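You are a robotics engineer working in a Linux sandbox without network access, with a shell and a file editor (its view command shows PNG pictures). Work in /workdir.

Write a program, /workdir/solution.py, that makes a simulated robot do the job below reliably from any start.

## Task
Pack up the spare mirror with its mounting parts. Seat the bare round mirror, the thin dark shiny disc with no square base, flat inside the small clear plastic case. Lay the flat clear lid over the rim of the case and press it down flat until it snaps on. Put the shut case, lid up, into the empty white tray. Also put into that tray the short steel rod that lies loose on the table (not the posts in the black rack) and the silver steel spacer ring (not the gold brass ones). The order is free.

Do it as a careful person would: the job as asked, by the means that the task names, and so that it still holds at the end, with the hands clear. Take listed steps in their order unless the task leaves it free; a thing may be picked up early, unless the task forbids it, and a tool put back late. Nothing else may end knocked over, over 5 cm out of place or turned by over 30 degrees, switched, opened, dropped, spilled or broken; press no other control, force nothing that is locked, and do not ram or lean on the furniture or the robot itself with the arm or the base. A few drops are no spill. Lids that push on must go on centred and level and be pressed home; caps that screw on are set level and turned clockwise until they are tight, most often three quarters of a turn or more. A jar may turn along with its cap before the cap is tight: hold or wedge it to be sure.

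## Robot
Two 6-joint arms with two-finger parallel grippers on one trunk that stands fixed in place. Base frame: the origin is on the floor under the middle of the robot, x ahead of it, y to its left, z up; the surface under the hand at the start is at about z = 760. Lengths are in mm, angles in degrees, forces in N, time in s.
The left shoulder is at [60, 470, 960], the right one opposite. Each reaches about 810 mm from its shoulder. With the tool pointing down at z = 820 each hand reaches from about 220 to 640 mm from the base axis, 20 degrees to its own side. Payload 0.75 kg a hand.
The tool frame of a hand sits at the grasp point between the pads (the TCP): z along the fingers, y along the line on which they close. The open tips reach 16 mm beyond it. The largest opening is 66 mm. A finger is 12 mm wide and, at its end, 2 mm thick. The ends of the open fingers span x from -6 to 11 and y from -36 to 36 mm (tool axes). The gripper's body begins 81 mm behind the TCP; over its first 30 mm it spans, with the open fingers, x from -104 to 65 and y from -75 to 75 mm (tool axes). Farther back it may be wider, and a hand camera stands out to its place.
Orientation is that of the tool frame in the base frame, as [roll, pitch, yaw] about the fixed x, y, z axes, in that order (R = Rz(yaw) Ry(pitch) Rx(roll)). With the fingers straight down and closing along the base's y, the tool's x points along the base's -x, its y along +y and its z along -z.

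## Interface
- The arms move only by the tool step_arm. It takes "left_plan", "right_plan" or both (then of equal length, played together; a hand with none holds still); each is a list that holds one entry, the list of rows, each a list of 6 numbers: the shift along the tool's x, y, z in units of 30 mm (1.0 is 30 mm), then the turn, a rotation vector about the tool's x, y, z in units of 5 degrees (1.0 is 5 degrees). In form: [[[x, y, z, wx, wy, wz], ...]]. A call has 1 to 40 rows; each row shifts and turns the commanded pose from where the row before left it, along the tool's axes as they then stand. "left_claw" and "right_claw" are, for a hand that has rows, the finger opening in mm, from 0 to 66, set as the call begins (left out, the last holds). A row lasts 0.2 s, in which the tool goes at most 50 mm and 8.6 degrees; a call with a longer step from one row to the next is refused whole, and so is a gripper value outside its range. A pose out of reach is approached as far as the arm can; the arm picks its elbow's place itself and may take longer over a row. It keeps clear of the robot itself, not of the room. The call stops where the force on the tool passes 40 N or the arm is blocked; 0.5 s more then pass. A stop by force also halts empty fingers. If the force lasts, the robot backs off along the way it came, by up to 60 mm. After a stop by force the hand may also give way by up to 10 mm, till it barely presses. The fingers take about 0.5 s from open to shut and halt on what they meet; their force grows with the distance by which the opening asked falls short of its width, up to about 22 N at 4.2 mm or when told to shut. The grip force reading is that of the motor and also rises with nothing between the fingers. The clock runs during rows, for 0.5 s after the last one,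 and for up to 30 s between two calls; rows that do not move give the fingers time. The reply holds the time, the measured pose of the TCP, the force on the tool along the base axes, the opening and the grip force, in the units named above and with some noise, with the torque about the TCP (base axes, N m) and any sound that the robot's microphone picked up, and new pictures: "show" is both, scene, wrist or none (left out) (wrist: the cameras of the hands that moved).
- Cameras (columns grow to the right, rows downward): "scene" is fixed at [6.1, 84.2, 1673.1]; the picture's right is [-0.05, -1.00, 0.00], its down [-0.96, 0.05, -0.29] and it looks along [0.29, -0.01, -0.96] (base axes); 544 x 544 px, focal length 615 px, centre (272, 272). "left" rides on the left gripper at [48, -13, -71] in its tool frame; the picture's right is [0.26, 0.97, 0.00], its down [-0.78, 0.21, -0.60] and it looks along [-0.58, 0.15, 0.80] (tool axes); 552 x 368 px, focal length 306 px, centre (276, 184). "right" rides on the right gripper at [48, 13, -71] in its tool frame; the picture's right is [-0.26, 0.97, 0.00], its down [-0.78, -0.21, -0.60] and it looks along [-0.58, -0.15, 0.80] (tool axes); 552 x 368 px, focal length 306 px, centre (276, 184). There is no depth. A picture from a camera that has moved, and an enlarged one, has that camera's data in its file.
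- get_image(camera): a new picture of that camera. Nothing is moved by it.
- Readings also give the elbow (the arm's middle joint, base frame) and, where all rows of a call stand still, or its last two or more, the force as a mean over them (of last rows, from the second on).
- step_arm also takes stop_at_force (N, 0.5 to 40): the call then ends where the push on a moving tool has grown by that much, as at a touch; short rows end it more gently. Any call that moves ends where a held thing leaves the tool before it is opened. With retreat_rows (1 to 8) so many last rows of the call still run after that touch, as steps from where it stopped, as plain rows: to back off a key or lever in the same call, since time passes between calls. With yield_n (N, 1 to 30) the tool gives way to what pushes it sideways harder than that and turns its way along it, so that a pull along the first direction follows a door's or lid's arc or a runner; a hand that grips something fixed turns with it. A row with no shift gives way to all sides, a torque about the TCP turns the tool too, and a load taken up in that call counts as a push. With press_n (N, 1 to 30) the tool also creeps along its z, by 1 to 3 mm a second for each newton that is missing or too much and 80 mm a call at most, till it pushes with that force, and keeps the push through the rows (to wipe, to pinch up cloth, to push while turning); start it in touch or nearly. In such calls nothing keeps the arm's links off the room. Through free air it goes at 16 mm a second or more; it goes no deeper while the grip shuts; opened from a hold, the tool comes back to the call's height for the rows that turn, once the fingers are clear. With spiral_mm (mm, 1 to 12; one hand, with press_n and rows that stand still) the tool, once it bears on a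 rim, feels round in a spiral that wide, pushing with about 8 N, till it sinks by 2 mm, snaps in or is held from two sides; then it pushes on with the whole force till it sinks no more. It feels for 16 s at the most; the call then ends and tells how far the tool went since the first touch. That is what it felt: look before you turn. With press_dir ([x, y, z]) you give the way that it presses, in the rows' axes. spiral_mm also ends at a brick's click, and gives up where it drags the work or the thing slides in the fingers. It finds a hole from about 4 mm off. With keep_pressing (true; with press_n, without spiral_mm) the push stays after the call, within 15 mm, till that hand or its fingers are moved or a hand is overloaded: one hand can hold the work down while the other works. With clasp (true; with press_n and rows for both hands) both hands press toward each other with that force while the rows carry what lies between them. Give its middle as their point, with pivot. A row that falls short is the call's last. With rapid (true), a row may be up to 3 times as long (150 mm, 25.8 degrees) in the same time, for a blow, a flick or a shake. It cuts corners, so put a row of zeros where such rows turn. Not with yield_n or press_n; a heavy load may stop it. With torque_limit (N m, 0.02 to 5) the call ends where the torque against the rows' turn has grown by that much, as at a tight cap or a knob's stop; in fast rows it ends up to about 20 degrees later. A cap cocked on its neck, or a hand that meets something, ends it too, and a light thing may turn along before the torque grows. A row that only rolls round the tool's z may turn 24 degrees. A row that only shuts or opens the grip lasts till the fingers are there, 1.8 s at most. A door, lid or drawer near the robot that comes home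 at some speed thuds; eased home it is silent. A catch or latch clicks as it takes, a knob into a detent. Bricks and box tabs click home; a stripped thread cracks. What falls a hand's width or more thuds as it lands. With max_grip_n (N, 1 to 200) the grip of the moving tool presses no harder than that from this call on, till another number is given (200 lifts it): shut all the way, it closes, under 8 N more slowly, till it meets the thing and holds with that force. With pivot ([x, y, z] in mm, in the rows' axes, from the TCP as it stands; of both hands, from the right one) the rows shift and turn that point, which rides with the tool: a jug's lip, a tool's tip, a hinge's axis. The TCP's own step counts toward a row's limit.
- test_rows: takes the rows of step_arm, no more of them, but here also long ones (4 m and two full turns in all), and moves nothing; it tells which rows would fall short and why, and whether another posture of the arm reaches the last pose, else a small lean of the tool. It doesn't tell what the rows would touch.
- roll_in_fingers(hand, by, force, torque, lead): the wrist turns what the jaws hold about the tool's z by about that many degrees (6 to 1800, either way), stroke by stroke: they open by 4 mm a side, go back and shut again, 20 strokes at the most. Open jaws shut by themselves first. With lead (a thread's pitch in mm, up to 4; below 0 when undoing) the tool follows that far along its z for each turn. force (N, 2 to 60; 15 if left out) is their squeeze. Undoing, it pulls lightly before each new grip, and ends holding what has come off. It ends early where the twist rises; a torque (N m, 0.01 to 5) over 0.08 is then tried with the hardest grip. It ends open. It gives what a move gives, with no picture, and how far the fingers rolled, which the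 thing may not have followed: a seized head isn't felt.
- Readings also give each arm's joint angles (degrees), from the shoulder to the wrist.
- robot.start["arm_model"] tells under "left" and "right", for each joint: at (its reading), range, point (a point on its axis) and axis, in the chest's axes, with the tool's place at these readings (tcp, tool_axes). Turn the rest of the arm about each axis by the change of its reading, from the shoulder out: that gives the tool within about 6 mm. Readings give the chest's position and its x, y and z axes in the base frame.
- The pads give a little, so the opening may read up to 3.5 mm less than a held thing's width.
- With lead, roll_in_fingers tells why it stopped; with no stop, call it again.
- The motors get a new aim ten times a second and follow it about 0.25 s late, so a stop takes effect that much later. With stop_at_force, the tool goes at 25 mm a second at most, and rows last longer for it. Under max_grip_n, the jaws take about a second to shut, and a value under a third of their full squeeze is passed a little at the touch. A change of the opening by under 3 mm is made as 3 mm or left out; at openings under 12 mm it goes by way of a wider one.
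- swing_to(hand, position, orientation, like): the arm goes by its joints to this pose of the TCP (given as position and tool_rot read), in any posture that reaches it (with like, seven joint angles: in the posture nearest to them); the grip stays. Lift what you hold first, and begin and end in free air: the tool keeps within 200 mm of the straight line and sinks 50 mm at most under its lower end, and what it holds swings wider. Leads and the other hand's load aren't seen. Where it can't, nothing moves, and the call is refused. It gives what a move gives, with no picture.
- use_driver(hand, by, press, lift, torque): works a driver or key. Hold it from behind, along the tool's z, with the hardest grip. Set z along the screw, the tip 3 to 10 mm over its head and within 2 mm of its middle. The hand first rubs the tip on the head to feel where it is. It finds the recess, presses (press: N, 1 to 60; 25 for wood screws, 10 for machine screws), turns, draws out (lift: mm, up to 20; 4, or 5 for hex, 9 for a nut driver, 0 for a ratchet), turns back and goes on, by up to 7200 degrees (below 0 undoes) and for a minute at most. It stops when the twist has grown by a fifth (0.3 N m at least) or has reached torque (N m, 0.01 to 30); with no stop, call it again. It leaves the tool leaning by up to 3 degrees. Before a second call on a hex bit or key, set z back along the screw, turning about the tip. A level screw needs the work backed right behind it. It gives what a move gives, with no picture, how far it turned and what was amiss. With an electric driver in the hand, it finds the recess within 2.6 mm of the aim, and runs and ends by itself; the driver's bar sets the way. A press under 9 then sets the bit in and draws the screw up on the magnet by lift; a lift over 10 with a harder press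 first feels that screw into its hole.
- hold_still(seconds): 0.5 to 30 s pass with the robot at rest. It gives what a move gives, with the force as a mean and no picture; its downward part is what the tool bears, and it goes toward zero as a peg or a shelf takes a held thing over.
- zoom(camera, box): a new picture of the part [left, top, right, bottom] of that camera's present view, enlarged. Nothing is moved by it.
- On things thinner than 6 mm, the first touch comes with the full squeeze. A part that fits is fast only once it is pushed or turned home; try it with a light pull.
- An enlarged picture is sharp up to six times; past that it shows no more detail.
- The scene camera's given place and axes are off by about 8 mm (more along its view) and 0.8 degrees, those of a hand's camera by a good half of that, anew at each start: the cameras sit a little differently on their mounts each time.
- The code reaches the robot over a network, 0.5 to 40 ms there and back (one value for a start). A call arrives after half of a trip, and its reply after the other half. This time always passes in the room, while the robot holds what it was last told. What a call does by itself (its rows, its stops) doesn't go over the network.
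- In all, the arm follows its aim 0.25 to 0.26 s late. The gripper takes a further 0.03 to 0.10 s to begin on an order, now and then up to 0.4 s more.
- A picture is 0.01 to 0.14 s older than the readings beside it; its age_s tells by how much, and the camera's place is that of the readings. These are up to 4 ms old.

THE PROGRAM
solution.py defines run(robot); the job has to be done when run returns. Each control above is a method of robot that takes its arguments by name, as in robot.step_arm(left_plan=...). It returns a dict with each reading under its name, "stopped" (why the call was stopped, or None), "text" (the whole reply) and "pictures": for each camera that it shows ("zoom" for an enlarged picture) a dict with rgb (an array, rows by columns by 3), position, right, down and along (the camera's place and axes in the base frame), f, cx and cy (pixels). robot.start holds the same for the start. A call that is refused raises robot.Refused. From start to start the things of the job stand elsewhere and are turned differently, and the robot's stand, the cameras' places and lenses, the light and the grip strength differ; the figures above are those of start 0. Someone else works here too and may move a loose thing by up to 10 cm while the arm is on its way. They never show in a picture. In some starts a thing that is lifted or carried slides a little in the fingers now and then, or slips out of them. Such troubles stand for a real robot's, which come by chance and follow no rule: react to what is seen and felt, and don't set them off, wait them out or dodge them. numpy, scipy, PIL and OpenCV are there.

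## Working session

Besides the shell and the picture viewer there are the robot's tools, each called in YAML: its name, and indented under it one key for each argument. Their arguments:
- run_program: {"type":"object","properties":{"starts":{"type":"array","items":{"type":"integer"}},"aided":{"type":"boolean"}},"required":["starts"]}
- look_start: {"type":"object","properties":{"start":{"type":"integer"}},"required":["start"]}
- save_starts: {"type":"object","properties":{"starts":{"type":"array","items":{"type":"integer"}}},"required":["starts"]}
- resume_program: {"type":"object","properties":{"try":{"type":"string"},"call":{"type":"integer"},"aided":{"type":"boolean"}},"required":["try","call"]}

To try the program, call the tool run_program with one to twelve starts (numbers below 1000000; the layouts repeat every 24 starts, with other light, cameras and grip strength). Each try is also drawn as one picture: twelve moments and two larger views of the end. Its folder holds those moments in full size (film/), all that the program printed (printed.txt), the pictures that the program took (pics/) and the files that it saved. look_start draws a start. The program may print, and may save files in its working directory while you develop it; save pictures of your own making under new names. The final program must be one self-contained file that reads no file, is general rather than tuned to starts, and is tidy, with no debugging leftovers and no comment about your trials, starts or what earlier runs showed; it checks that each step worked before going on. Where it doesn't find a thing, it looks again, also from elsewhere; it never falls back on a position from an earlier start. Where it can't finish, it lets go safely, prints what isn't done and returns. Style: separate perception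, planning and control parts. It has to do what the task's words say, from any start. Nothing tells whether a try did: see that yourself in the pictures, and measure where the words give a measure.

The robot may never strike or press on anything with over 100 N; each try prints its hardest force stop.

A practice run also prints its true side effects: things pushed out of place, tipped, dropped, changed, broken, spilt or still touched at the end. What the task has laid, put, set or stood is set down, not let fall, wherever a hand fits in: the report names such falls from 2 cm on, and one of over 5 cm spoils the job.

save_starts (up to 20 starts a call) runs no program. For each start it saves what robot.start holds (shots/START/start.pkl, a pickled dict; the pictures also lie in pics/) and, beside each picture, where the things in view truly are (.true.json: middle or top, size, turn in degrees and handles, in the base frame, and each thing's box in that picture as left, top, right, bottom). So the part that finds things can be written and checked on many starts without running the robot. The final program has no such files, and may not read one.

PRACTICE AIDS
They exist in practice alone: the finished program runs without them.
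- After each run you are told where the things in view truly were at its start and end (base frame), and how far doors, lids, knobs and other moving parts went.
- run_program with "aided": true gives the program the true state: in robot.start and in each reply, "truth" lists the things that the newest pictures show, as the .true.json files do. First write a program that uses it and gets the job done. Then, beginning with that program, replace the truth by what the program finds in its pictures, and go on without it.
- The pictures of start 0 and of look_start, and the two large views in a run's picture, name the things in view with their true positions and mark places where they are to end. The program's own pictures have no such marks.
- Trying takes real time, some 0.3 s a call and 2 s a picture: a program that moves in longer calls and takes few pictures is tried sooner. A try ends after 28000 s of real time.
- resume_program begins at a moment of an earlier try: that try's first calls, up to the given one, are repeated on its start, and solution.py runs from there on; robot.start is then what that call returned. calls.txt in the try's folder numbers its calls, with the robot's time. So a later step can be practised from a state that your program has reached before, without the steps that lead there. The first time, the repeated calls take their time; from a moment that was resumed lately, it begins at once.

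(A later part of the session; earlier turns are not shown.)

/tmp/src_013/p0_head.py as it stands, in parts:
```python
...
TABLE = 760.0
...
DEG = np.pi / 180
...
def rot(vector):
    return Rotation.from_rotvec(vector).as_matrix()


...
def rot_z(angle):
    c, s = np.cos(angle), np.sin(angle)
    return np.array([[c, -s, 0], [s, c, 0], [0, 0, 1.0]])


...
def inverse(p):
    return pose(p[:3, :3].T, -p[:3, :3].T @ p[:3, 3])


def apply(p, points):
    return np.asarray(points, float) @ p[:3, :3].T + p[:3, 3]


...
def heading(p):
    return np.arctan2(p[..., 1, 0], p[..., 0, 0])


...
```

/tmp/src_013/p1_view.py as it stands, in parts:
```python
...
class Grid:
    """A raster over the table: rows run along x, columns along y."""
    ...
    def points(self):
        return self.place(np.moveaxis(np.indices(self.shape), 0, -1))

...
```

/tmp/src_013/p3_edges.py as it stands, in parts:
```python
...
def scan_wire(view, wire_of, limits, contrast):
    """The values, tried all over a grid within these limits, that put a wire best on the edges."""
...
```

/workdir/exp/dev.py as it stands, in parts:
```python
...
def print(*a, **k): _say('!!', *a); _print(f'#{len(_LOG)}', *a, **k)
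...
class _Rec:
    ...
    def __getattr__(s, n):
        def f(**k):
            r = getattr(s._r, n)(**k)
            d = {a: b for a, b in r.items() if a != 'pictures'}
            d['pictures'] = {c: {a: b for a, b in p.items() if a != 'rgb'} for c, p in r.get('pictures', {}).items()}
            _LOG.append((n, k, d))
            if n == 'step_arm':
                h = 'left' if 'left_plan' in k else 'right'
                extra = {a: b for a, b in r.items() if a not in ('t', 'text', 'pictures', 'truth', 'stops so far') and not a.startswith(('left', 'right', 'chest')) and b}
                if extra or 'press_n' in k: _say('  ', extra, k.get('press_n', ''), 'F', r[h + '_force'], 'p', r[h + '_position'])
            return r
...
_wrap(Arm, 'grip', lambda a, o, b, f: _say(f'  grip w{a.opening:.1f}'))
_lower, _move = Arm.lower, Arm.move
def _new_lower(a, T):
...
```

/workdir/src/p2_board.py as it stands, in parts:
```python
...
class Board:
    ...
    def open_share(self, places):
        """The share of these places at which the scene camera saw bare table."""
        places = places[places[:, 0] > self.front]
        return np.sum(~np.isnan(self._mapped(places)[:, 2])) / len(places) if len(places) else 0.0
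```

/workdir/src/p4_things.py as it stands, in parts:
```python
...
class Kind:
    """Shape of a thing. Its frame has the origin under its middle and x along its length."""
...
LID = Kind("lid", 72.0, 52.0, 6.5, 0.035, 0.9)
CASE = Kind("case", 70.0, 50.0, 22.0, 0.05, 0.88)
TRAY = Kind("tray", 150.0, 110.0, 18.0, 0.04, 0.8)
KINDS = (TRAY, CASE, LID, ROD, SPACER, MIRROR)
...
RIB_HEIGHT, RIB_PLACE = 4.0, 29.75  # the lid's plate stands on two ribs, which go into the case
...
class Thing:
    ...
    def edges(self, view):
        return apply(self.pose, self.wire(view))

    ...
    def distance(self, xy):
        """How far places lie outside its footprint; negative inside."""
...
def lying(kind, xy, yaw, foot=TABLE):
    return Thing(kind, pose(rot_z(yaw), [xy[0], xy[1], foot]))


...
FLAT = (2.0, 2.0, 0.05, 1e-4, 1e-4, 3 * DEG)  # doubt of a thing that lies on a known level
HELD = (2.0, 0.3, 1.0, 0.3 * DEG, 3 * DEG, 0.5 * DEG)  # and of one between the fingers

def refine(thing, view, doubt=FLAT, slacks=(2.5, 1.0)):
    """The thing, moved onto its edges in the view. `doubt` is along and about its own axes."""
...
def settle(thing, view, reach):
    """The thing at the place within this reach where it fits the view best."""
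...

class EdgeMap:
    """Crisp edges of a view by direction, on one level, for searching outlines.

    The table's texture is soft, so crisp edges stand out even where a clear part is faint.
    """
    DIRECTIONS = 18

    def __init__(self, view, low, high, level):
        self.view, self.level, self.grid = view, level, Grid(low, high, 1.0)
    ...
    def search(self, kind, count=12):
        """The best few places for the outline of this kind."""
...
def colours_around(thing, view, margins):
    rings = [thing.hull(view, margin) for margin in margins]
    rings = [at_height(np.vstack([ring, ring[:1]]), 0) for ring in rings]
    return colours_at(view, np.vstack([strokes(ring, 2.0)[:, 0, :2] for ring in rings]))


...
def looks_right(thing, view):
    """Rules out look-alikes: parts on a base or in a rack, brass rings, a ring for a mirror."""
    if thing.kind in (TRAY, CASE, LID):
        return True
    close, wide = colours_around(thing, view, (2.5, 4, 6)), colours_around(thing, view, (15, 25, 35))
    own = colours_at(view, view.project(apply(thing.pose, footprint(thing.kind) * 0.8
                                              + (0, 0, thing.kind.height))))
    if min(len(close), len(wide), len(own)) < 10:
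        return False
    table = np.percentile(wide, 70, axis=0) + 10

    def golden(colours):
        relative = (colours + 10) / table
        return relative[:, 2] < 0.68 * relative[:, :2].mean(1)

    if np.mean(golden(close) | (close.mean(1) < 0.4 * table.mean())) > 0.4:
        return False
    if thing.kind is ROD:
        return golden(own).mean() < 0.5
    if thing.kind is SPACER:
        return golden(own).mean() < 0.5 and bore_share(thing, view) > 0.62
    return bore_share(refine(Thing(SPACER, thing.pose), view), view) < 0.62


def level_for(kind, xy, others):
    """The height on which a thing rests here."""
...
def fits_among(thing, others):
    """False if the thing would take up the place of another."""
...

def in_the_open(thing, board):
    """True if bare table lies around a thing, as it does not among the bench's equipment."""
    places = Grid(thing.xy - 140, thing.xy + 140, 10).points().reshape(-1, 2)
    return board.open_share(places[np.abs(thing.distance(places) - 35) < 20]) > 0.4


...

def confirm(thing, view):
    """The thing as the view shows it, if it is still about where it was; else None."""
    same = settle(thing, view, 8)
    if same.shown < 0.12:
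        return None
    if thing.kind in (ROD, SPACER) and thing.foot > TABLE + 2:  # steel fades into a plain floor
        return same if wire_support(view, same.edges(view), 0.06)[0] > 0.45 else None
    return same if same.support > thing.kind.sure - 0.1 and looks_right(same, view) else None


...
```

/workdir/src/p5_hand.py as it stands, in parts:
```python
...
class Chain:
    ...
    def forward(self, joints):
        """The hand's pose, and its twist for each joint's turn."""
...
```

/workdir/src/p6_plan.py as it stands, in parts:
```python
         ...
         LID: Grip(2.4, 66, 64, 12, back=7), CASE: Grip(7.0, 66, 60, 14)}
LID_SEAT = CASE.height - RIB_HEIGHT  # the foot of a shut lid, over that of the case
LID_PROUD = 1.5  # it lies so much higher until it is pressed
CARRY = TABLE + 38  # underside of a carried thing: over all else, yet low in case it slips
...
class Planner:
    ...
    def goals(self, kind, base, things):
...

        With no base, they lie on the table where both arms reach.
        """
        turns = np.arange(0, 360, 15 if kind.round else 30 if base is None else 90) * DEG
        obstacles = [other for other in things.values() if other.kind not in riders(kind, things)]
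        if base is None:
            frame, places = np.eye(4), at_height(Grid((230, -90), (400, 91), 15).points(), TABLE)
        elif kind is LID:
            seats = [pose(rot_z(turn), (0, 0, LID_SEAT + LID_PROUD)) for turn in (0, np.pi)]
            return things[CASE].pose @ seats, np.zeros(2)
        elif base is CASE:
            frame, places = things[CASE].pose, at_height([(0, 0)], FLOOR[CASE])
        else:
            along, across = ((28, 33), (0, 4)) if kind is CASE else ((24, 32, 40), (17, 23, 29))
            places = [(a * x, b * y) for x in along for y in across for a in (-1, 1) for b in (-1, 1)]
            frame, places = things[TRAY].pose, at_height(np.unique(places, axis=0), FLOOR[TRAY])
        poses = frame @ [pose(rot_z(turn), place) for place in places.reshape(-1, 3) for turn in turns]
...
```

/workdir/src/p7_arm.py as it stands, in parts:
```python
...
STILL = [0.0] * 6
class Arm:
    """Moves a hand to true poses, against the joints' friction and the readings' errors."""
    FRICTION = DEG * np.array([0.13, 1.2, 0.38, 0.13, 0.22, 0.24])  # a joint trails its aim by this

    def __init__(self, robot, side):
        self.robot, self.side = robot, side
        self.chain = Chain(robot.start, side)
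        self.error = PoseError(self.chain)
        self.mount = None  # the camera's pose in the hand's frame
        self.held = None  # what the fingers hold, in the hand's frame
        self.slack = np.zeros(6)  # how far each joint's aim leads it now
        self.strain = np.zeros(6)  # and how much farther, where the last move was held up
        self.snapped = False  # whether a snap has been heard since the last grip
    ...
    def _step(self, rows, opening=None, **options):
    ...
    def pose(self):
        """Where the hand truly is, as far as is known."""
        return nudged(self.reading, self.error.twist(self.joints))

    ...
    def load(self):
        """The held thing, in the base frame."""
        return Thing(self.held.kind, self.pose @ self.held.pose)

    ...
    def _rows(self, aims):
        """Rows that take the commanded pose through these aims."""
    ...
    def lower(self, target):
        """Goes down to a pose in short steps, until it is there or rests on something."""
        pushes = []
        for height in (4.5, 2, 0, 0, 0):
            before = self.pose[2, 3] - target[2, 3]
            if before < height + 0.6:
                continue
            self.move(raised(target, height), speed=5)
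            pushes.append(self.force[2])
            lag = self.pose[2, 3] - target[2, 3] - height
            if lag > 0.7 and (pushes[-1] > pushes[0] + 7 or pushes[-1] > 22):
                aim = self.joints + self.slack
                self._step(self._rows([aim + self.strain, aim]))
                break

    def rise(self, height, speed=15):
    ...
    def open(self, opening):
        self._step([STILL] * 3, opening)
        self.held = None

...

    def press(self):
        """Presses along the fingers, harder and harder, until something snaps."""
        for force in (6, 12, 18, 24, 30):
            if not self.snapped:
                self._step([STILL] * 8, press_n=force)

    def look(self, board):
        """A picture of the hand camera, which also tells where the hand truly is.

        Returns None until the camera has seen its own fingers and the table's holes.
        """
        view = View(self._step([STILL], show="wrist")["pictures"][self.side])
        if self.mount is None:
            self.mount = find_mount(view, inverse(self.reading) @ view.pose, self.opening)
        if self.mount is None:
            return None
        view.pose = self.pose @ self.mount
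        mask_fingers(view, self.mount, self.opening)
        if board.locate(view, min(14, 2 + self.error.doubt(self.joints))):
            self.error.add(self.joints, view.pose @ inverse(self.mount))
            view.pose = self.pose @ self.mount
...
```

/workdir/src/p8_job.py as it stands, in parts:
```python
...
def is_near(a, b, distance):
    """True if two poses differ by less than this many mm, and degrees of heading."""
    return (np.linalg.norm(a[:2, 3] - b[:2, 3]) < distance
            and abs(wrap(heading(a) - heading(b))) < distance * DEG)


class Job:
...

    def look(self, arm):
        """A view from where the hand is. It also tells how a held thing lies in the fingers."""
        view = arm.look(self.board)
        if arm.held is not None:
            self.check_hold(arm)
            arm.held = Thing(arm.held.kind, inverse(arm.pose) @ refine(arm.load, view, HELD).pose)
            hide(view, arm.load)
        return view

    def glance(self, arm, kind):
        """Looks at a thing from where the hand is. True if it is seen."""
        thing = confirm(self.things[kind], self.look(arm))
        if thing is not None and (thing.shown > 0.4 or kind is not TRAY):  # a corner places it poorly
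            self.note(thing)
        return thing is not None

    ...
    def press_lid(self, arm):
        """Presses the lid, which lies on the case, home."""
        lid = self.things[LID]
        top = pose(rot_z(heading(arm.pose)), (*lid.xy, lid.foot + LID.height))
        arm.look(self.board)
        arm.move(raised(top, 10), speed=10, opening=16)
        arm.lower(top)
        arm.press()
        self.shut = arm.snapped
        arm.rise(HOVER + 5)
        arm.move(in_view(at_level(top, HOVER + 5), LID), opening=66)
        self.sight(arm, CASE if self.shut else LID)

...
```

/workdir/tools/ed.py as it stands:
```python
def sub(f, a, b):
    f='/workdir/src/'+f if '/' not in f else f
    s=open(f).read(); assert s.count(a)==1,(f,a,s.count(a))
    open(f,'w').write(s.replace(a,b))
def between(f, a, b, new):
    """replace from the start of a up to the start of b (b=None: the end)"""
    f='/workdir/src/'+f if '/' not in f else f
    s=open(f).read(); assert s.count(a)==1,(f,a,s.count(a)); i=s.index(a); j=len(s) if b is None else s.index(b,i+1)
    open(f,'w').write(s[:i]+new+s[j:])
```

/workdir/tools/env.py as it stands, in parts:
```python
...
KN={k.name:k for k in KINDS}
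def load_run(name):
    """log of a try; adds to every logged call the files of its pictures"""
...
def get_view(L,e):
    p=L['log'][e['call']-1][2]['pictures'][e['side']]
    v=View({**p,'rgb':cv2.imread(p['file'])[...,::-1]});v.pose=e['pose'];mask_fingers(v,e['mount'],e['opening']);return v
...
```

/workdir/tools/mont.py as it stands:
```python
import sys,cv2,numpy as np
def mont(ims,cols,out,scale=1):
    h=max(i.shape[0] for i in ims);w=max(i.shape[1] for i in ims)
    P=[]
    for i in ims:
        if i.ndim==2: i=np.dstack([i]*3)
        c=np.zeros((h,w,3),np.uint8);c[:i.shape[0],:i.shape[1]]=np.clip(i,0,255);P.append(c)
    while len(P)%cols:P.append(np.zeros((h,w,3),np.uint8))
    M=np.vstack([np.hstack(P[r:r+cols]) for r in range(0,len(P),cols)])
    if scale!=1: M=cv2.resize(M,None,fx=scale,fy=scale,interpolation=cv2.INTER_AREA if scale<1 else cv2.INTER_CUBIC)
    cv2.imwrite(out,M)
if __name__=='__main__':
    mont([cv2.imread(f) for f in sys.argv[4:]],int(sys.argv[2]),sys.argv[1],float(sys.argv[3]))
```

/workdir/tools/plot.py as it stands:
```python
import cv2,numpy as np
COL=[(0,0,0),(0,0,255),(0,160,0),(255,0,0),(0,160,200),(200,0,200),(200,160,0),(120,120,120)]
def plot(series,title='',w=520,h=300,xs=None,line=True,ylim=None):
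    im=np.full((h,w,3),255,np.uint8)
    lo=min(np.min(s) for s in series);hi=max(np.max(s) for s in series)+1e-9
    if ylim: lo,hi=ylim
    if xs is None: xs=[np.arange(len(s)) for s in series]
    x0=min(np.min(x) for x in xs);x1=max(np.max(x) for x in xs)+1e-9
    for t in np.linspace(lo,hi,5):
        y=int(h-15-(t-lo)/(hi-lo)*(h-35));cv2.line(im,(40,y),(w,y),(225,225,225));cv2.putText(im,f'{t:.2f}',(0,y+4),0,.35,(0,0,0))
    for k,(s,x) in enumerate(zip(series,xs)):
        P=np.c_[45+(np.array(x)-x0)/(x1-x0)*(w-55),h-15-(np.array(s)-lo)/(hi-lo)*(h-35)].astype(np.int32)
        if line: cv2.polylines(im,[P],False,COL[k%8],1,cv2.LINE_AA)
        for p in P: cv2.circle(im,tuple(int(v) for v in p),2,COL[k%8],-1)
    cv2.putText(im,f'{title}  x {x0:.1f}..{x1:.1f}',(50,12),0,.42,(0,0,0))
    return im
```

```bash
cd /workdir; python3 - <<'EOF'
exec(open('/workdir/tools/ed.py').read())
sub('p4_things.py','TRAY = Kind("tray", 150.0, 110.0, 18.0, 0.04, 0.8)','TRAY = Kind("tray", 150.0, 110.0, 18.0, 0.04, 0.85)')
sub('p4_things.py','''HELD = (2.0, 0.3, 1.0, 0.3 * DEG, 3 * DEG, 0.5 * DEG)  # and of one between the fingers''','''HELD = (2.0, 0.3, 0.4, 0.3 * DEG, 0.7 * DEG, 0.5 * DEG)  # and of one between the fingers''')
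sub('p4_things.py','''class EdgeMap:''','''def as_held(load, view):
    """A held thing as the view shows it; it has slid in the fingers if that fits clearly better."""
    firm, wire = refine(load, view, HELD), load.wire(view)
    play = min(load.kind.height / 2, 8)

    def placed(values):
        return load.pose @ pose(rot([0, values[2], 0]), (values[0], 0, values[1] - 0.8 * play))

    values = scan_wire(view, lambda values: apply(placed(values), wire), np.array([6, play, 8 * DEG]),
                       2 * load.kind.contrast)
    slid = refine(Thing(load.kind, placed(values)), view, HELD, slacks=(1.2, 0.8))
    print('   ', load.kind.name, round(firm.support,2), round(slid.support,2), (inverse(load.pose)@firm.pose)[:3,3], (inverse(load.pose)@slid.pose)[:3,3], round(values[2]/DEG))  # DEV
    if slid.support > firm.support + 0.15:
        return slid
    return firm if load.kind is LID else load


class EdgeMap:''')
between('p4_things.py','def in_the_open(','def confirm(','''def confinement(thing, board):
    """Zero with bare table all around a thing; it grows among the bench's equipment."""
    places = Grid(thing.xy - 130, thing.xy + 130, 10).points().reshape(-1, 2)
    return max(0.85 - board.open_share(places[np.abs(thing.distance(places) - 25) < 15]), 0)


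def find(kind, edges, board, others):
    """The best match for this kind anywhere in the edge map, or None."""
    matches = []
    for guess in edges.search(kind):
        if not fits_among(guess, others):
            continue
        thing = settle(lying(kind, guess.xy, guess.yaw, level_for(kind, guess.xy, others)), edges.view, 6)
        score = thing.support - 0.35 * confinement(thing, board) * (thing.foot < TABLE + 2)
        if score > kind.sure and thing.shown > 0.5 and looks_right(thing, edges.view):
            matches.append((score + 0.5 * guess.support, thing))
    return max(matches, key=lambda match: match[0])[1] if matches else None


''')
sub('p4_things.py',"colours_around(thing, view, (2.5, 4, 6))","colours_around(thing, view, (2.5, 4, 6, 9, 12))")
sub('p4_things.py',"(close.mean(1) < 0.4 * table.mean())) > 0.4:","(close.mean(1) < 0.4 * table.mean())) > 0.33:")
EOF
cat > /tmp/h1.py <<'EOF'
exec(open('/workdir/tools/env.py').read())
for name in sys.argv[1:]:
    L=load_run(name);first=None;last=0
    for e in L['views']:
        if not e.get('load'): first=None;continue
        if first is None: first=e['held0']
        if e['load'][0]=='lid' and e.get('kind')=='case' and np.linalg.norm(e['load'][1][:2,3]-e['before'][:2,3])<10: continue
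        v=get_view(L,e);k=KN[e['load'][0]];print(name[-2:],e['call'],end='');as_held(Thing(k,v.pose@inverse(e['mount'])@first),v)
EOF
python3 /tmp/h1.py 014_start4 014_start5 014_start6 014_start7
```

```text
t4 22    case 0.87 0.92 [ 0.81 -0.24 -0.17] [ 0.77 -0.21 -0.29] 0
t4 39    mirror 0.97 0.96 [ 1.02 -0.6  -2.05] [ 1.04 -0.57 -2.08] 6
t4 41    mirror 1.0 1.0 [ 0.95 -0.47 -1.89] [ 0.8  -0.5  -1.59] 6
t4 44    mirror 1.0 1.0 [ 0.92 -0.54 -1.73] [ 0.52 -0.47 -1.04] 6
t4 60    lid 0.89 0.89 [-0.01  0.03 -0.09] [-0.02  0.05 -0.06] 0
t4 62    lid 0.9 0.9 [-0.07  0.07 -0.01] [-0.06  0.08 -0.03] 0
t4 112    lid 0.94 0.94 [0.96 0.08 0.92] [0.98 0.06 0.89] -3
t4 114    lid 0.94 0.94 [0.89 0.06 0.91] [0.9  0.06 0.89] -3
t4 147    case 0.86 0.86 [0.22 0.16 0.25] [0.21 0.13 0.26] 1
t4 149    case 0.94 0.94 [0.11 0.01 0.32] [0.1  0.01 0.34] 1
t4 152    case 0.95 0.94 [0.19 0.03 0.3 ] [0.19 0.02 0.31] 1
t4 169    spacer ring 0.98 0.96 [-1.8  -0.24 -1.53] [-1.94 -0.3  -1.98] -3
t4 171    spacer ring 0.95 0.94 [-1.62 -0.28 -1.33] [-2.   -0.32 -1.94] 0
t4 174    spacer ring 0.82 0.82 [-1.41 -0.26 -1.23] [-1.83 -0.36 -1.86] 0
t5 22    case 0.89 0.9 [ 0.14 -0.12 -3.19] [ 0.24 -0.16 -3.39] 0
t5 39    mirror 0.98 0.99 [ 0.91 -0.46 -2.02] [ 0.72 -0.53 -1.6 ] 6
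t5 41    mirror 0.93 0.9 [ 0.79 -0.41 -1.55] [ 0.95 -0.48 -2.02] 3
t5 44    mirror 0.98 1.0 [ 1.07 -0.57 -2.13] [ 0.71 -0.46 -1.44] 6
t5 62    lid 0.93 0.93 [ 0.41 -0.1   0.05] [ 0.41 -0.1   0.06] 0
t5 64    lid 0.92 0.92 [ 0.31 -0.12  0.09] [ 0.32 -0.12  0.09] 0
t5 102    case 0.88 0.9 [-0.11  0.2  -0.56] [ 0.28  0.35 -0.88] 1
t5 104    case 0.85 0.89 [ 0.86 -0.11  0.32] [ 1.34  0.33 -4.69] 3
t5 107    case 0.84 0.83 [ 1.21 -0.42 -0.5 ] [ 1.62  0.53 -4.22] 0
t5 125    spacer ring 0.96 0.96 [ 1.11  0.46 -1.6 ] [ 1.57  0.58 -2.3 ] -1
t5 127    spacer ring 0.97 0.99 [ 0.81  0.46 -1.48] [ 1.31  0.57 -2.49] 1
t5 130    spacer ring 0.82 0.88 [ 0.46  0.32 -1.02] [ 1.08  0.5  -2.15] 1
t5 147    rod 0.76 0.77 [-0.28 -0.26 -0.66] [ 0.06 -0.19 -0.2 ] -3
t5 149    rod 0.68 0.68 [-0.24 -0.18 -0.57] [ 0.22  0.05 -0.42] -5
t5 152    rod 0.49 0.52 [-2.27 -0.22 -0.55] [-3.15 -0.19 -0.4 ] 0
t6 21    case 0.86 0.86 [ 0.9  -0.05 -0.01] [ 0.92 -0.03 -0.01] 1
t6 38    mirror 0.99 1.0 [ 0.71 -0.41 -2.29] [ 0.5  -0.45 -1.91] 8
t6 40    mirror 0.95 0.96 [ 0.68 -0.46 -1.73] [ 1.04 -0.53 -2.48] 0
t6 43    mirror 0.95 1.0 [ 0.89 -0.52 -2.45] [ 0.71 -0.45 -2.12] 8
t6 60    lid 0.94 0.94 [ 0.06 -0.31 -0.37] [ 0.04 -0.27 -0.32] 0
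t6 62    lid 0.93 0.94 [-0.24 -0.11  0.01] [-0.23 -0.12 -0.  ] 0
t6 97    case 0.93 0.93 [ 0.22  0.32 -0.07] [0.09 0.26 0.07] 1
t6 99    case 0.87 0.87 [ 0.31  0.14 -0.06] [ 0.3   0.11 -0.05] 0
t6 102    case 0.84 0.84 [ 0.5   0.61 -0.53] [ 0.49  0.59 -0.52] 0
t6 119    spacer ring 0.97 0.97 [ 0.4   0.23 -0.98] [ 0.55  0.28 -1.25] 0
t6 121    spacer ring 0.95 0.95 [ 0.35  0.14 -1.09] [ 0.38  0.15 -1.23] 1
t6 124    spacer ring 0.85 0.85 [ 0.24  0.2  -0.98] [ 0.29  0.22 -1.16] 1
t6 142    rod 0.97 0.97 [ 0.47 -0.2  -0.75] [ 0.46 -0.21 -0.79] 1
t6 144    rod 0.94 0.88 [ 0.43 -0.23 -0.71] [ 2.33 -0.02 -1.7 ] 7
t6 147    rod 0.89 0.89 [ 0.47  0.18 -0.75] [ 0.45  0.18 -0.76] 1
t7 21    case 0.4 0.99 [ 0.93 -0.37 -1.51] [  0.35   0.07 -11.79] -1
t7 46    mirror 1.0 1.0 [ 0.71 -0.34 -2.32] [ 1.34 -0.48 -3.54] -2
t7 48    mirror 1.0 1.0 [ 0.62 -0.36 -2.24] [ 1.01 -0.43 -3.02] 0
t7 51    mirror 0.98 1.0 [ 0.72 -0.35 -2.45] [ 0.64 -0.37 -2.28] 6
t7 70    lid 0.97 0.97 [-0.11 -0.33 -0.55] [-0.1  -0.34 -0.57] 0
t7 73    lid 0.96 0.97 [-0.44  0.02 -1.67] [-0.43  0.03 -1.71] 3
t7 108    case 0.84 0.85 [0.82 0.06 0.34] [0.82 0.08 0.35] -1
t7 110    case 0.84 0.85 [ 0.11 -0.19 -0.15] [ 0.12 -0.18 -0.11] -1
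t7 113    case 0.86 0.86 [ 0.12 -0.19 -0.12] [ 0.11 -0.19 -0.14] 0
t7 132    spacer ring 0.96 0.96 [ 1.14  0.31 -1.81] [ 1.54  0.43 -2.39] -1
t7 134    spacer ring 0.89 0.88 [ 0.29  0.21 -2.27] [ 0.63  0.33 -3.06] 3
t7 137    spacer ring 0.84 0.84 [ 0.2   0.13 -2.27] [ 0.77  0.34 -3.3 ] 3
t7 157    rod 0.95 0.95 [-0.16  0.1  -0.61] [-0.    0.07 -0.3 ] -3
t7 177    rod 0.87 0.87 [-0.46 -0.07 -1.46] [-0.48 -0.09 -1.72] -3
t7 179    rod 0.6 0.6 [-0.42  0.25 -1.76] [-0.97  0.03 -2.83] 0
t7 182    rod 0.59 0.59 [-0.12 -0.17 -1.04] [-0.07 -0.17 -0.96] -2
```

```bash
cd /workdir; python3 - <<'EOF'
exec(open('/workdir/tools/ed.py').read())
s=open('src/p4_things.py').read();open('src/p4_things.py','w').write(''.join(l for l in s.splitlines(True) if '# DEV' not in l))
sub('p8_job.py',"refine(arm.load, view, HELD).pose","as_held(arm.load, view).pose")
sub('p6_plan.py',"LID_SEAT = CASE.height - RIB_HEIGHT  # the foot of a shut lid, over that of the case\nLID_PROUD = 1.5  # it lies so much higher until it is pressed","LID_REST = 20.3  # the foot of a lid that lies on the case, over that of the case")
sub('p6_plan.py',"LID_SEAT + LID_PROUD","LID_REST")
sub('p7_arm.py','''  # a joint trails its aim by this
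''','''  # a joint trails its aim by this
    STIFFNESS = 1000 * np.array([300, 300, 550, 70, 70, 70])  # N mm for each radian that it gives
''')
between('p7_arm.py','    def press(self)','    def look(','''    def press(self):
        """Presses straight down, harder and harder, until something snaps; then eases off.

        The joints give unequally, so each is led by its own share of the load. Else the hand
        would also push outward.
        """
        rest, levers = self.joints, -self.chain.forward(self.joints)[1][2]
        lead = np.where(np.abs(levers) > 50, np.sign(levers) * self.FRICTION, self.slack)
        aims = [rest + self.slack + self.strain]
        for force in range(3, 46, 3):
            if self.snapped or np.linalg.norm(self.force) > 36:
                break
            aims.append(rest + lead + force * levers / self.STIFFNESS)
            if self._step(self._rows(aims[-2:]) + [STILL])["stopped"]:
                self.slack = np.zeros(6)
                return
        self._step(self._rows([aims[-1], (aims[-1] + rest) / 2, rest]))
        self.slack = np.zeros(6)

''')
sub('p7_arm.py','''                self._step(self._rows([aim + self.strain, aim]))
''','''                self._step(self._rows([aim + self.strain, aim]))
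                self.strain = np.zeros(6)
''')
sub('p8_job.py','''        if thing is not None and (thing.shown > 0.4 or kind is not TRAY):  # a corner places it poorly
''','''        # A hand sees only a part of the tray, and places it less well than the scene camera.
        if thing is not None and not (kind is TRAY and is_near(thing.pose, self.things[TRAY].pose, 4)):
''')
sub('p8_job.py',"top = pose(rot_z(heading(arm.pose)), (*lid.xy, lid.foot + LID.height))","top = pose(rot_z(heading(arm.pose)), (*lid.xy, lid.foot + LID.height + 0.7))")
sub('/workdir/exp/dev.py',"if extra or 'press_n' in k:","if extra or _PRESSING:")
sub('/workdir/exp/dev.py',"_lower, _move = Arm.lower, Arm.move","""_PRESSING, _press = [], Arm.press
def _new_press(a):
    _PRESSING.append(1)
    try: _press(a)
    finally: _PRESSING.clear()
Arm.press = _new_press
_lower, _move = Arm.lower, Arm.move""")
EOF
tools/build.sh exp/dev.py
```

```text
1880 solution.py
```

run_program:
  starts: [4,8,9,10,11,12]
  aided: true

```text
start 4: the program ran to its end; ended at 266 s after 168 calls; force stops 0; side effects: none; picture: runs/016_start4/film.png
truly, at the start (base frame, mm): round mirror middle [225.0, -63.0, 763.0], turned -105.0 degrees; edge case top [378.0, -26.0, 764.0], turned -163.0 degrees; clear optics case middle [378.0, -26.0, 771.0], turned -163.0 degrees; drying tray top [393.0, 250.0, 761.0], turned 12.0 degrees; steel post middle [293.0, 143.0, 766.0], turned -174.0 degrees; drying tray middle [393.0, 250.0, 769.0], turned 12.0 degrees; steel spacer middle [391.0, 133.0, 765.0], turned -174.0 degrees; lid middle [520.0, 210.0, 810.0], turned -90.0 degrees; lid middle [535.0, 385.0, 943.0], turned -90.0 degrees; crystal jar middle [520.0, 210.0, 786.0], turned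 -90.0 degrees; lab beaker middle [535.0, 290.0, 807.0], turned -90.0 degrees; optics case lid middle [350.0, -140.0, 763.0], turned -90.0 degrees; thumbscrew middle [508.0, 133.0, 775.0], turned -90.0 degrees; deionised water bottle middle [535.0, 385.0, 854.0], turned -90.0 degrees; upper mirror knob middle [517.0, -232.0, 862.0], turned to 0.0 degrees (shut 0.0, open 120.0); long optical post middle [510.0, -20.0, 803.0], turned -90.0 degrees
truly, at the end (base frame, mm): round mirror middle [366.0, 244.0, 771.0], turned -123.0 degrees; edge case top [366.0, 245.0, 768.0], turned 102.0 degrees; clear optics case middle [366.0, 245.0, 775.0], turned 102.0 degrees; drying tray top [393.0, 250.0, 761.0], turned 12.0 degrees; steel post middle [418.0, 285.0, 770.0], turned -78.0 degrees; drying tray middle [393.0, 250.0, 769.0], turned 12.0 degrees; steel spacer middle [419.0, 239.0, 769.0], turned -71.0 degrees; waveplate lever middle [564.0, -428.0, 854.0], turned to -0.0 degrees (shut 0.0, open 46.0); cured mirror middle [483.0, -400.0, 768.0], turned -98.0 degrees; hex key middle [485.0, -540.0, 762.0], turned -90.0 degrees; deionised water bottle middle [535.0, 385.0, 854.0], turned -90.0 degrees; upper mirror knob middle [517.0, -232.0, 862.0], turned to 0.0 degrees (shut 0.0, open 120.0); filter wheel middle [584.0, -618.0, 845.0], turned to 0.0 degrees (shut 0.0, open 270.0); optics case lid middle [366.0, 245.0, 787.0], turned 101.0 degrees; lab beaker middle [535.0, 290.0, 807.0], turned -90.0 degrees; lower mirror knob middle [541.0, -208.0, 828.0], turned to 0.0 degrees (shut 0.0, open 120.0)
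truly, parts that move: upper mirror knob turns from 0 (shut) to 120 (open) degrees: 0 at the start, 0 to 0 on the way, 0 at the end; lower mirror knob turns from 0 (shut) to 120 (open) degrees: 0 at the start, 0 to 0 on the way, 0 at the end; waveplate lever turns from 0 (shut) to 46 (open) degrees: -0 at the start, -0 to -0 on the way, -0 at the end; filter wheel turns from 0 (shut) to 270 (open) degrees: 0 at the start, 0 to 0 on the way, 0 at the end
#168 the job is done
calls 168 pics 52 cpu 17

start 8: the program ran to its end; ended at 297 s after 177 calls; force stops 0; side effects: none; picture: runs/016_start8/film.png
truly, at the start (base frame, mm): round mirror middle [264.0, -108.0, 763.0], turned 165.0 degrees; edge case top [345.0, 37.0, 764.0], turned 119.0 degrees; clear optics case middle [345.0, 37.0, 771.0], turned 119.0 degrees; drying tray top [331.0, 218.0, 761.0], turned 0.0 degrees; steel post middle [432.0, 52.0, 766.0], turned -62.0 degrees; drying tray middle [331.0, 218.0, 769.0], turned 0.0 degrees; steel spacer middle [239.0, 52.0, 765.0], turned 60.0 degrees; optics case lid middle [350.0, -140.0, 763.0], turned -90.0 degrees; long optical post middle [510.0, -20.0, 803.0], turned -90.0 degrees; short optical post middle [510.0, -60.0, 791.0], turned -90.0 degrees; upper mirror knob middle [517.0, -232.0, 862.0], turned to 0.0 degrees (shut 0.0, open 120.0); post rack middle [510.0, -80.0, 773.0], turned -90.0 degrees; lower mirror knob middle [541.0, -208.0, 828.0], turned to 0.0 degrees (shut 0.0, open 120.0); lid middle [535.0, 385.0, 943.0], turned -90.0 degrees; thumbscrew middle [508.0, 87.0, 775.0], turned -90.0 degrees; lid middle [520.0, 210.0, 810.0], turned -90.0 degrees
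truly, at the end (base frame, mm): round mirror middle [367.0, 216.0, 771.0], turned -14.0 degrees; edge case top [360.0, 218.0, 768.0], turned 90.0 degrees; clear optics case middle [360.0, 218.0, 775.0], turned 90.0 degrees; drying tray top [331.0, 218.0, 761.0], turned 0.0 degrees; steel post middle [300.0, 195.0, 770.0], turned -90.0 degrees; drying tray middle [331.0, 218.0, 769.0], turned 0.0 degrees; steel spacer middle [292.0, 234.0, 769.0], turned 60.0 degrees; waveplate lever middle [564.0, -429.0, 854.0], turned to -0.0 degrees (shut 0.0, open 46.0); deionised water bottle middle [535.0, 385.0, 854.0], turned -90.0 degrees; cured mirror middle [483.0, -400.0, 768.0], turned -98.0 degrees; hex key middle [485.0, -540.0, 762.0], turned -90.0 degrees; upper mirror knob middle [517.0, -232.0, 862.0], turned to 0.0 degrees (shut 0.0, open 120.0); optics case lid middle [360.0, 218.0, 787.0], turned 91.0 degrees; filter wheel middle [584.0, -618.0, 845.0], turned to 0.0 degrees (shut 0.0, open 270.0); lab beaker middle [535.0, 290.0, 807.0], turned -90.0 degrees; lower mirror knob middle [541.0, -208.0, 828.0], turned to 0.0 degrees (shut 0.0, open 120.0)
truly, parts that move: upper mirror knob turns from 0 (shut) to 120 (open) degrees: 0 at the start, 0 to 0 on the way, 0 at the end; lower mirror knob turns from 0 (shut) to 120 (open) degrees: 0 at the start, 0 to 0 on the way, 0 at the end; waveplate lever turns from 0 (shut) to 46 (open) degrees: -0 at the start, -0 to -0 on the way, -0 at the end; filter wheel turns from 0 (shut) to 270 (open) degrees: 0 at the start, 0 to 0 on the way, 0 at the end
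#177 the job is done
calls 177 pics 53 cpu 17

start 9: the program ran to its end; ended at 343 s after 195 calls; force stops 0; side effects: none; picture: runs/016_start9/film.png
truly, at the start (base frame, mm): round mirror middle [227.0, -60.0, 763.0], turned -151.0 degrees; edge case top [394.0, 38.0, 764.0], turned 70.0 degrees; clear optics case middle [394.0, 38.0, 771.0], turned 70.0 degrees; drying tray top [287.0, 187.0, 761.0], turned -39.0 degrees; steel post middle [447.0, -69.0, 766.0], turned 138.0 degrees; drying tray middle [287.0, 187.0, 769.0], turned -39.0 degrees; steel spacer middle [232.0, 11.0, 765.0], turned -46.0 degrees; lid middle [520.0, 210.0, 810.0], turned -90.0 degrees; crystal jar middle [520.0, 210.0, 786.0], turned -90.0 degrees; thumbscrew middle [508.0, 133.0, 775.0], turned -90.0 degrees; lid middle [535.0, 385.0, 943.0], turned -90.0 degrees; lab beaker middle [535.0, 290.0, 807.0], turned -90.0 degrees; thumbscrew middle [508.0, 87.0, 775.0], turned -90.0 degrees; screw tray middle [520.0, 100.0, 771.0], turned -90.0 degrees; thumbscrew middle [532.0, 110.0, 775.0], turned -90.0 degrees; thumbscrew middle [532.0, 64.0, 775.0], turned -90.0 degrees
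truly, at the end (base frame, mm): round mirror middle [264.0, 199.0, 771.0], turned 81.0 degrees; edge case top [263.0, 202.0, 768.0], turned -39.0 degrees; clear optics case middle [263.0, 202.0, 775.0], turned -39.0 degrees; drying tray top [287.0, 187.0, 761.0], turned -39.0 degrees; steel post middle [327.0, 182.0, 770.0], turned 50.0 degrees; drying tray middle [287.0, 187.0, 769.0], turned -39.0 degrees; steel spacer middle [308.0, 148.0, 769.0], turned -84.0 degrees; waveplate lever middle [564.0, -429.0, 854.0], turned to -0.0 degrees (shut 0.0, open 46.0); cured mirror middle [483.0, -400.0, 768.0], turned -98.0 degrees; hex key middle [485.0, -540.0, 762.0], turned -90.0 degrees; filter wheel middle [584.0, -618.0, 845.0], turned to 0.0 degrees (shut 0.0, open 270.0); optics case lid middle [263.0, 202.0, 787.0], turned 141.0 degrees; lab beaker middle [535.0, 290.0, 807.0], turned -90.0 degrees; lid middle [520.0, 210.0, 810.0], turned -90.0 degrees; crystal jar middle [520.0, 210.0, 786.0], turned -90.0 degrees
truly, parts that move: upper mirror knob turns from 0 (shut) to 120 (open) degrees: 0 at the start, 0 to 0 on the way, 0 at the end; lower mirror knob turns from 0 (shut) to 120 (open) degrees: 0 at the start, 0 to 0 on the way, 0 at the end; waveplate lever turns from 0 (shut) to 46 (open) degrees: -0 at the start, -0 to -0 on the way, -0 at the end; filter wheel turns from 0 (shut) to 270 (open) degrees: 0 at the start, 0 to 0 on the way, 0 at the end
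#15 the case is not where it was
#32 the left hand does not hold the mirror
#32 the left hand does not hold the mirror
#195 the job is done
calls 195 pics 62 cpu 22

start 10: the program ran to its end; ended at 284 s after 170 calls; force stops 0; side effects: none; picture: runs/016_start10/film.png
truly, at the start (base frame, mm): round mirror middle [227.0, -121.0, 763.0], turned -150.0 degrees; edge case top [360.0, 32.0, 764.0], turned -91.0 degrees; clear optics case middle [360.0, 32.0, 771.0], turned -91.0 degrees; drying tray top [405.0, 207.0, 761.0], turned 86.0 degrees; steel post middle [442.0, 85.0, 766.0], turned 56.0 degrees; drying tray middle [405.0, 207.0, 769.0], turned 86.0 degrees; steel spacer middle [225.0, 170.0, 765.0], turned -67.0 degrees; lid middle [535.0, 385.0, 943.0], turned -90.0 degrees; lid middle [520.0, 210.0, 810.0], turned -90.0 degrees; deionised water bottle middle [535.0, 385.0, 854.0], turned -90.0 degrees; lab beaker middle [535.0, 290.0, 807.0], turned -90.0 degrees; crystal jar middle [520.0, 210.0, 786.0], turned -90.0 degrees; optics case lid middle [350.0, -140.0, 763.0], turned -90.0 degrees; upper mirror knob middle [517.0, -232.0, 862.0], turned to 0.0 degrees (shut 0.0, open 120.0); long optical post middle [510.0, -20.0, 803.0], turned -90.0 degrees; short optical post middle [510.0, -60.0, 791.0], turned -90.0 degrees
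truly, at the end (base frame, mm): round mirror middle [405.0, 236.0, 771.0], turned -64.0 degrees; edge case top [405.0, 235.0, 768.0], turned -5.0 degrees; clear optics case middle [405.0, 235.0, 775.0], turned -5.0 degrees; drying tray top [405.0, 207.0, 761.0], turned 86.0 degrees; steel post middle [420.0, 175.0, 770.0], turned 176.0 degrees; drying tray middle [405.0, 207.0, 769.0], turned 86.0 degrees; steel spacer middle [387.0, 177.0, 769.0], turned 3.0 degrees; waveplate lever middle [564.0, -429.0, 854.0], turned to -0.0 degrees (shut 0.0, open 46.0); cured mirror middle [483.0, -400.0, 768.0], turned -98.0 degrees; hex key middle [485.0, -540.0, 762.0], turned -90.0 degrees; deionised water bottle middle [535.0, 385.0, 854.0], turned -90.0 degrees; upper mirror knob middle [517.0, -232.0, 862.0], turned to 0.0 degrees (shut 0.0, open 120.0); filter wheel middle [584.0, -618.0, 845.0], turned to 0.0 degrees (shut 0.0, open 270.0); optics case lid middle [405.0, 235.0, 787.0], turned 175.0 degrees; beam shutter middle [560.0, -692.0, 865.0], slid to 0.0 (shut 0.0, open 25.0); lab beaker middle [535.0, 290.0, 807.0], turned -90.0 degrees
truly, parts that move: upper mirror knob turns from 0 (shut) to 120 (open) degrees: 0 at the start, 0 to 0 on the way, 0 at the end; lower mirror knob turns from 0 (shut) to 120 (open) degrees: 0 at the start, 0 to 0 on the way, 0 at the end; waveplate lever turns from 0 (shut) to 46 (open) degrees: -0 at the start, -0 to -0 on the way, -0 at the end; filter wheel turns from 0 (shut) to 270 (open) degrees: 0 at the start, 0 to 0 on the way, 0 at the end; beam shutter slides from 0 (shut) to 25 (open) mm: 0 at the start, 0 to 0 on the way, 0 at the end
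#170 the job is done
calls 170 pics 52 cpu 19

start 11: the program ran to its end; ended at 303 s after 197 calls; force stops 0; side effects: none; picture: runs/016_start11/film.png
truly, at the start (base frame, mm): round mirror middle [254.0, -101.0, 763.0], turned 4.0 degrees; edge case top [418.0, -21.0, 764.0], turned -49.0 degrees; clear optics case middle [418.0, -21.0, 771.0], turned -49.0 degrees; drying tray top [322.0, 294.0, 761.0], turned -8.0 degrees; steel post middle [417.0, 99.0, 766.0], turned 138.0 degrees; drying tray middle [322.0, 294.0, 769.0], turned -8.0 degrees; steel spacer middle [218.0, 17.0, 765.0], turned -73.0 degrees; optics case lid middle [350.0, -140.0, 763.0], turned -90.0 degrees; lid middle [535.0, 385.0, 943.0], turned -90.0 degrees; long optical post middle [510.0, -20.0, 803.0], turned -90.0 degrees; short optical post middle [510.0, -60.0, 791.0], turned -90.0 degrees; upper mirror knob middle [517.0, -232.0, 862.0], turned to 0.0 degrees (shut 0.0, open 120.0); post rack middle [510.0, -80.0, 773.0], turned -90.0 degrees; lower mirror knob middle [541.0, -208.0, 828.0], turned to 0.0 degrees (shut 0.0, open 120.0); deionised water bottle middle [535.0, 385.0, 854.0], turned -90.0 degrees; lid middle [520.0, 210.0, 810.0], turned -90.0 degrees
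truly, at the end (base frame, mm): round mirror middle [350.0, 291.0, 771.0], turned -3.0 degrees; edge case top [351.0, 291.0, 768.0], turned 82.0 degrees; clear optics case middle [351.0, 291.0, 775.0], turned 82.0 degrees; drying tray top [322.0, 294.0, 761.0], turned -8.0 degrees; steel post middle [289.0, 318.0, 770.0], turned 83.0 degrees; drying tray middle [322.0, 294.0, 769.0], turned -8.0 degrees; steel spacer middle [295.0, 281.0, 769.0], turned -83.0 degrees; waveplate lever middle [564.0, -428.0, 854.0], turned to -0.0 degrees (shut 0.0, open 46.0); deionised water bottle middle [535.0, 385.0, 854.0], turned -90.0 degrees; optics case lid middle [351.0, 291.0, 787.0], turned -97.0 degrees; cured mirror middle [483.0, -400.0, 768.0], turned -98.0 degrees; hex key middle [485.0, -540.0, 762.0], turned -90.0 degrees; upper mirror knob middle [517.0, -232.0, 862.0], turned to 0.0 degrees (shut 0.0, open 120.0); filter wheel middle [584.0, -618.0, 845.0], turned to 0.0 degrees (shut 0.0, open 270.0); lab beaker middle [535.0, 290.0, 807.0], turned -90.0 degrees; lower mirror knob middle [541.0, -208.0, 828.0], turned to 0.0 degrees (shut 0.0, open 120.0)
truly, parts that move: upper mirror knob turns from 0 (shut) to 120 (open) degrees: 0 at the start, 0 to 0 on the way, 0 at the end; lower mirror knob turns from 0 (shut) to 120 (open) degrees: 0 at the start, 0 to 0 on the way, 0 at the end; waveplate lever turns from 0 (shut) to 46 (open) degrees: -0 at the start, -0 to -0 on the way, -0 at the end; filter wheel turns from 0 (shut) to 270 (open) degrees: 0 at the start, 0 to 0 on the way, 0 at the end
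#35 the mirror is not where it was
#197 the job is done
calls 197 pics 72 cpu 23

start 12: the program ran to its end; ended at 256 s after 157 calls; force stops 0; side effects: none; picture: runs/016_start12/film.png
truly, at the start (base frame, mm): round mirror middle [222.0, 127.0, 763.0], turned -2.0 degrees; edge case top [279.0, 22.0, 764.0], turned -172.0 degrees; clear optics case middle [279.0, 22.0, 771.0], turned -172.0 degrees; drying tray top [265.0, 345.0, 761.0], turned 5.0 degrees; steel post middle [414.0, 204.0, 766.0], turned 173.0 degrees; drying tray middle [265.0, 345.0, 769.0], turned 5.0 degrees; steel spacer middle [319.0, 120.0, 765.0], turned -164.0 degrees; optics case lid middle [350.0, -90.0, 763.0], turned -90.0 degrees; long optical post middle [510.0, 30.0, 803.0], turned -90.0 degrees; lid middle [535.0, 435.0, 943.0], turned -90.0 degrees; short optical post middle [510.0, -10.0, 791.0], turned -90.0 degrees; post rack middle [510.0, -30.0, 773.0], turned -90.0 degrees; thumbscrew middle [508.0, 137.0, 775.0], turned -90.0 degrees; thumbscrew middle [532.0, 114.0, 775.0], turned -90.0 degrees; screw tray middle [520.0, 150.0, 771.0], turned -90.0 degrees; thumbscrew middle [508.0, 183.0, 775.0], turned -90.0 degrees
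truly, at the end (base frame, mm): round mirror middle [292.0, 345.0, 771.0], turned -178.0 degrees; edge case top [295.0, 347.0, 768.0], turned 94.0 degrees; clear optics case middle [295.0, 347.0, 775.0], turned 94.0 degrees; drying tray top [265.0, 345.0, 761.0], turned 5.0 degrees; steel post middle [231.0, 370.0, 770.0], turned 95.0 degrees; drying tray middle [265.0, 345.0, 769.0], turned 5.0 degrees; steel spacer middle [243.0, 327.0, 769.0], turned -160.0 degrees; lid middle [535.0, 435.0, 943.0], turned -90.0 degrees; optics case lid middle [295.0, 347.0, 787.0], turned 95.0 degrees; deionised water bottle middle [535.0, 435.0, 854.0], turned -90.0 degrees; hex key middle [485.0, -490.0, 762.0], turned -90.0 degrees; waveplate lever middle [564.0, -378.0, 854.0], turned to -0.0 degrees (shut 0.0, open 46.0); cured mirror middle [483.0, -350.0, 768.0], turned -98.0 degrees; filter wheel middle [584.0, -568.0, 845.0], turned to 0.0 degrees (shut 0.0, open 270.0); beam shutter middle [560.0, -642.0, 865.0], slid to 0.0 (shut 0.0, open 25.0); lab beaker middle [535.0, 340.0, 807.0], turned -90.0 degrees
truly, parts that move: waveplate lever turns from 0 (shut) to 46 (open) degrees: -0 at the start, -0 to -0 on the way, -0 at the end; upper mirror knob turns from 0 (shut) to 120 (open) degrees: 0 at the start, 0 to 0 on the way, 0 at the end; lower mirror knob turns from 0 (shut) to 120 (open) degrees: 0 at the start, 0 to 0 on the way, 0 at the end; filter wheel turns from 0 (shut) to 270 (open) degrees: 0 at the start, 0 to 0 on the way, 0 at the end; beam shutter slides from 0 (shut) to 25 (open) mm: 0 at the start, 0 to 0 on the way, 0 at the end
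#157 the job is done
calls 157 pics 50 cpu 16
```

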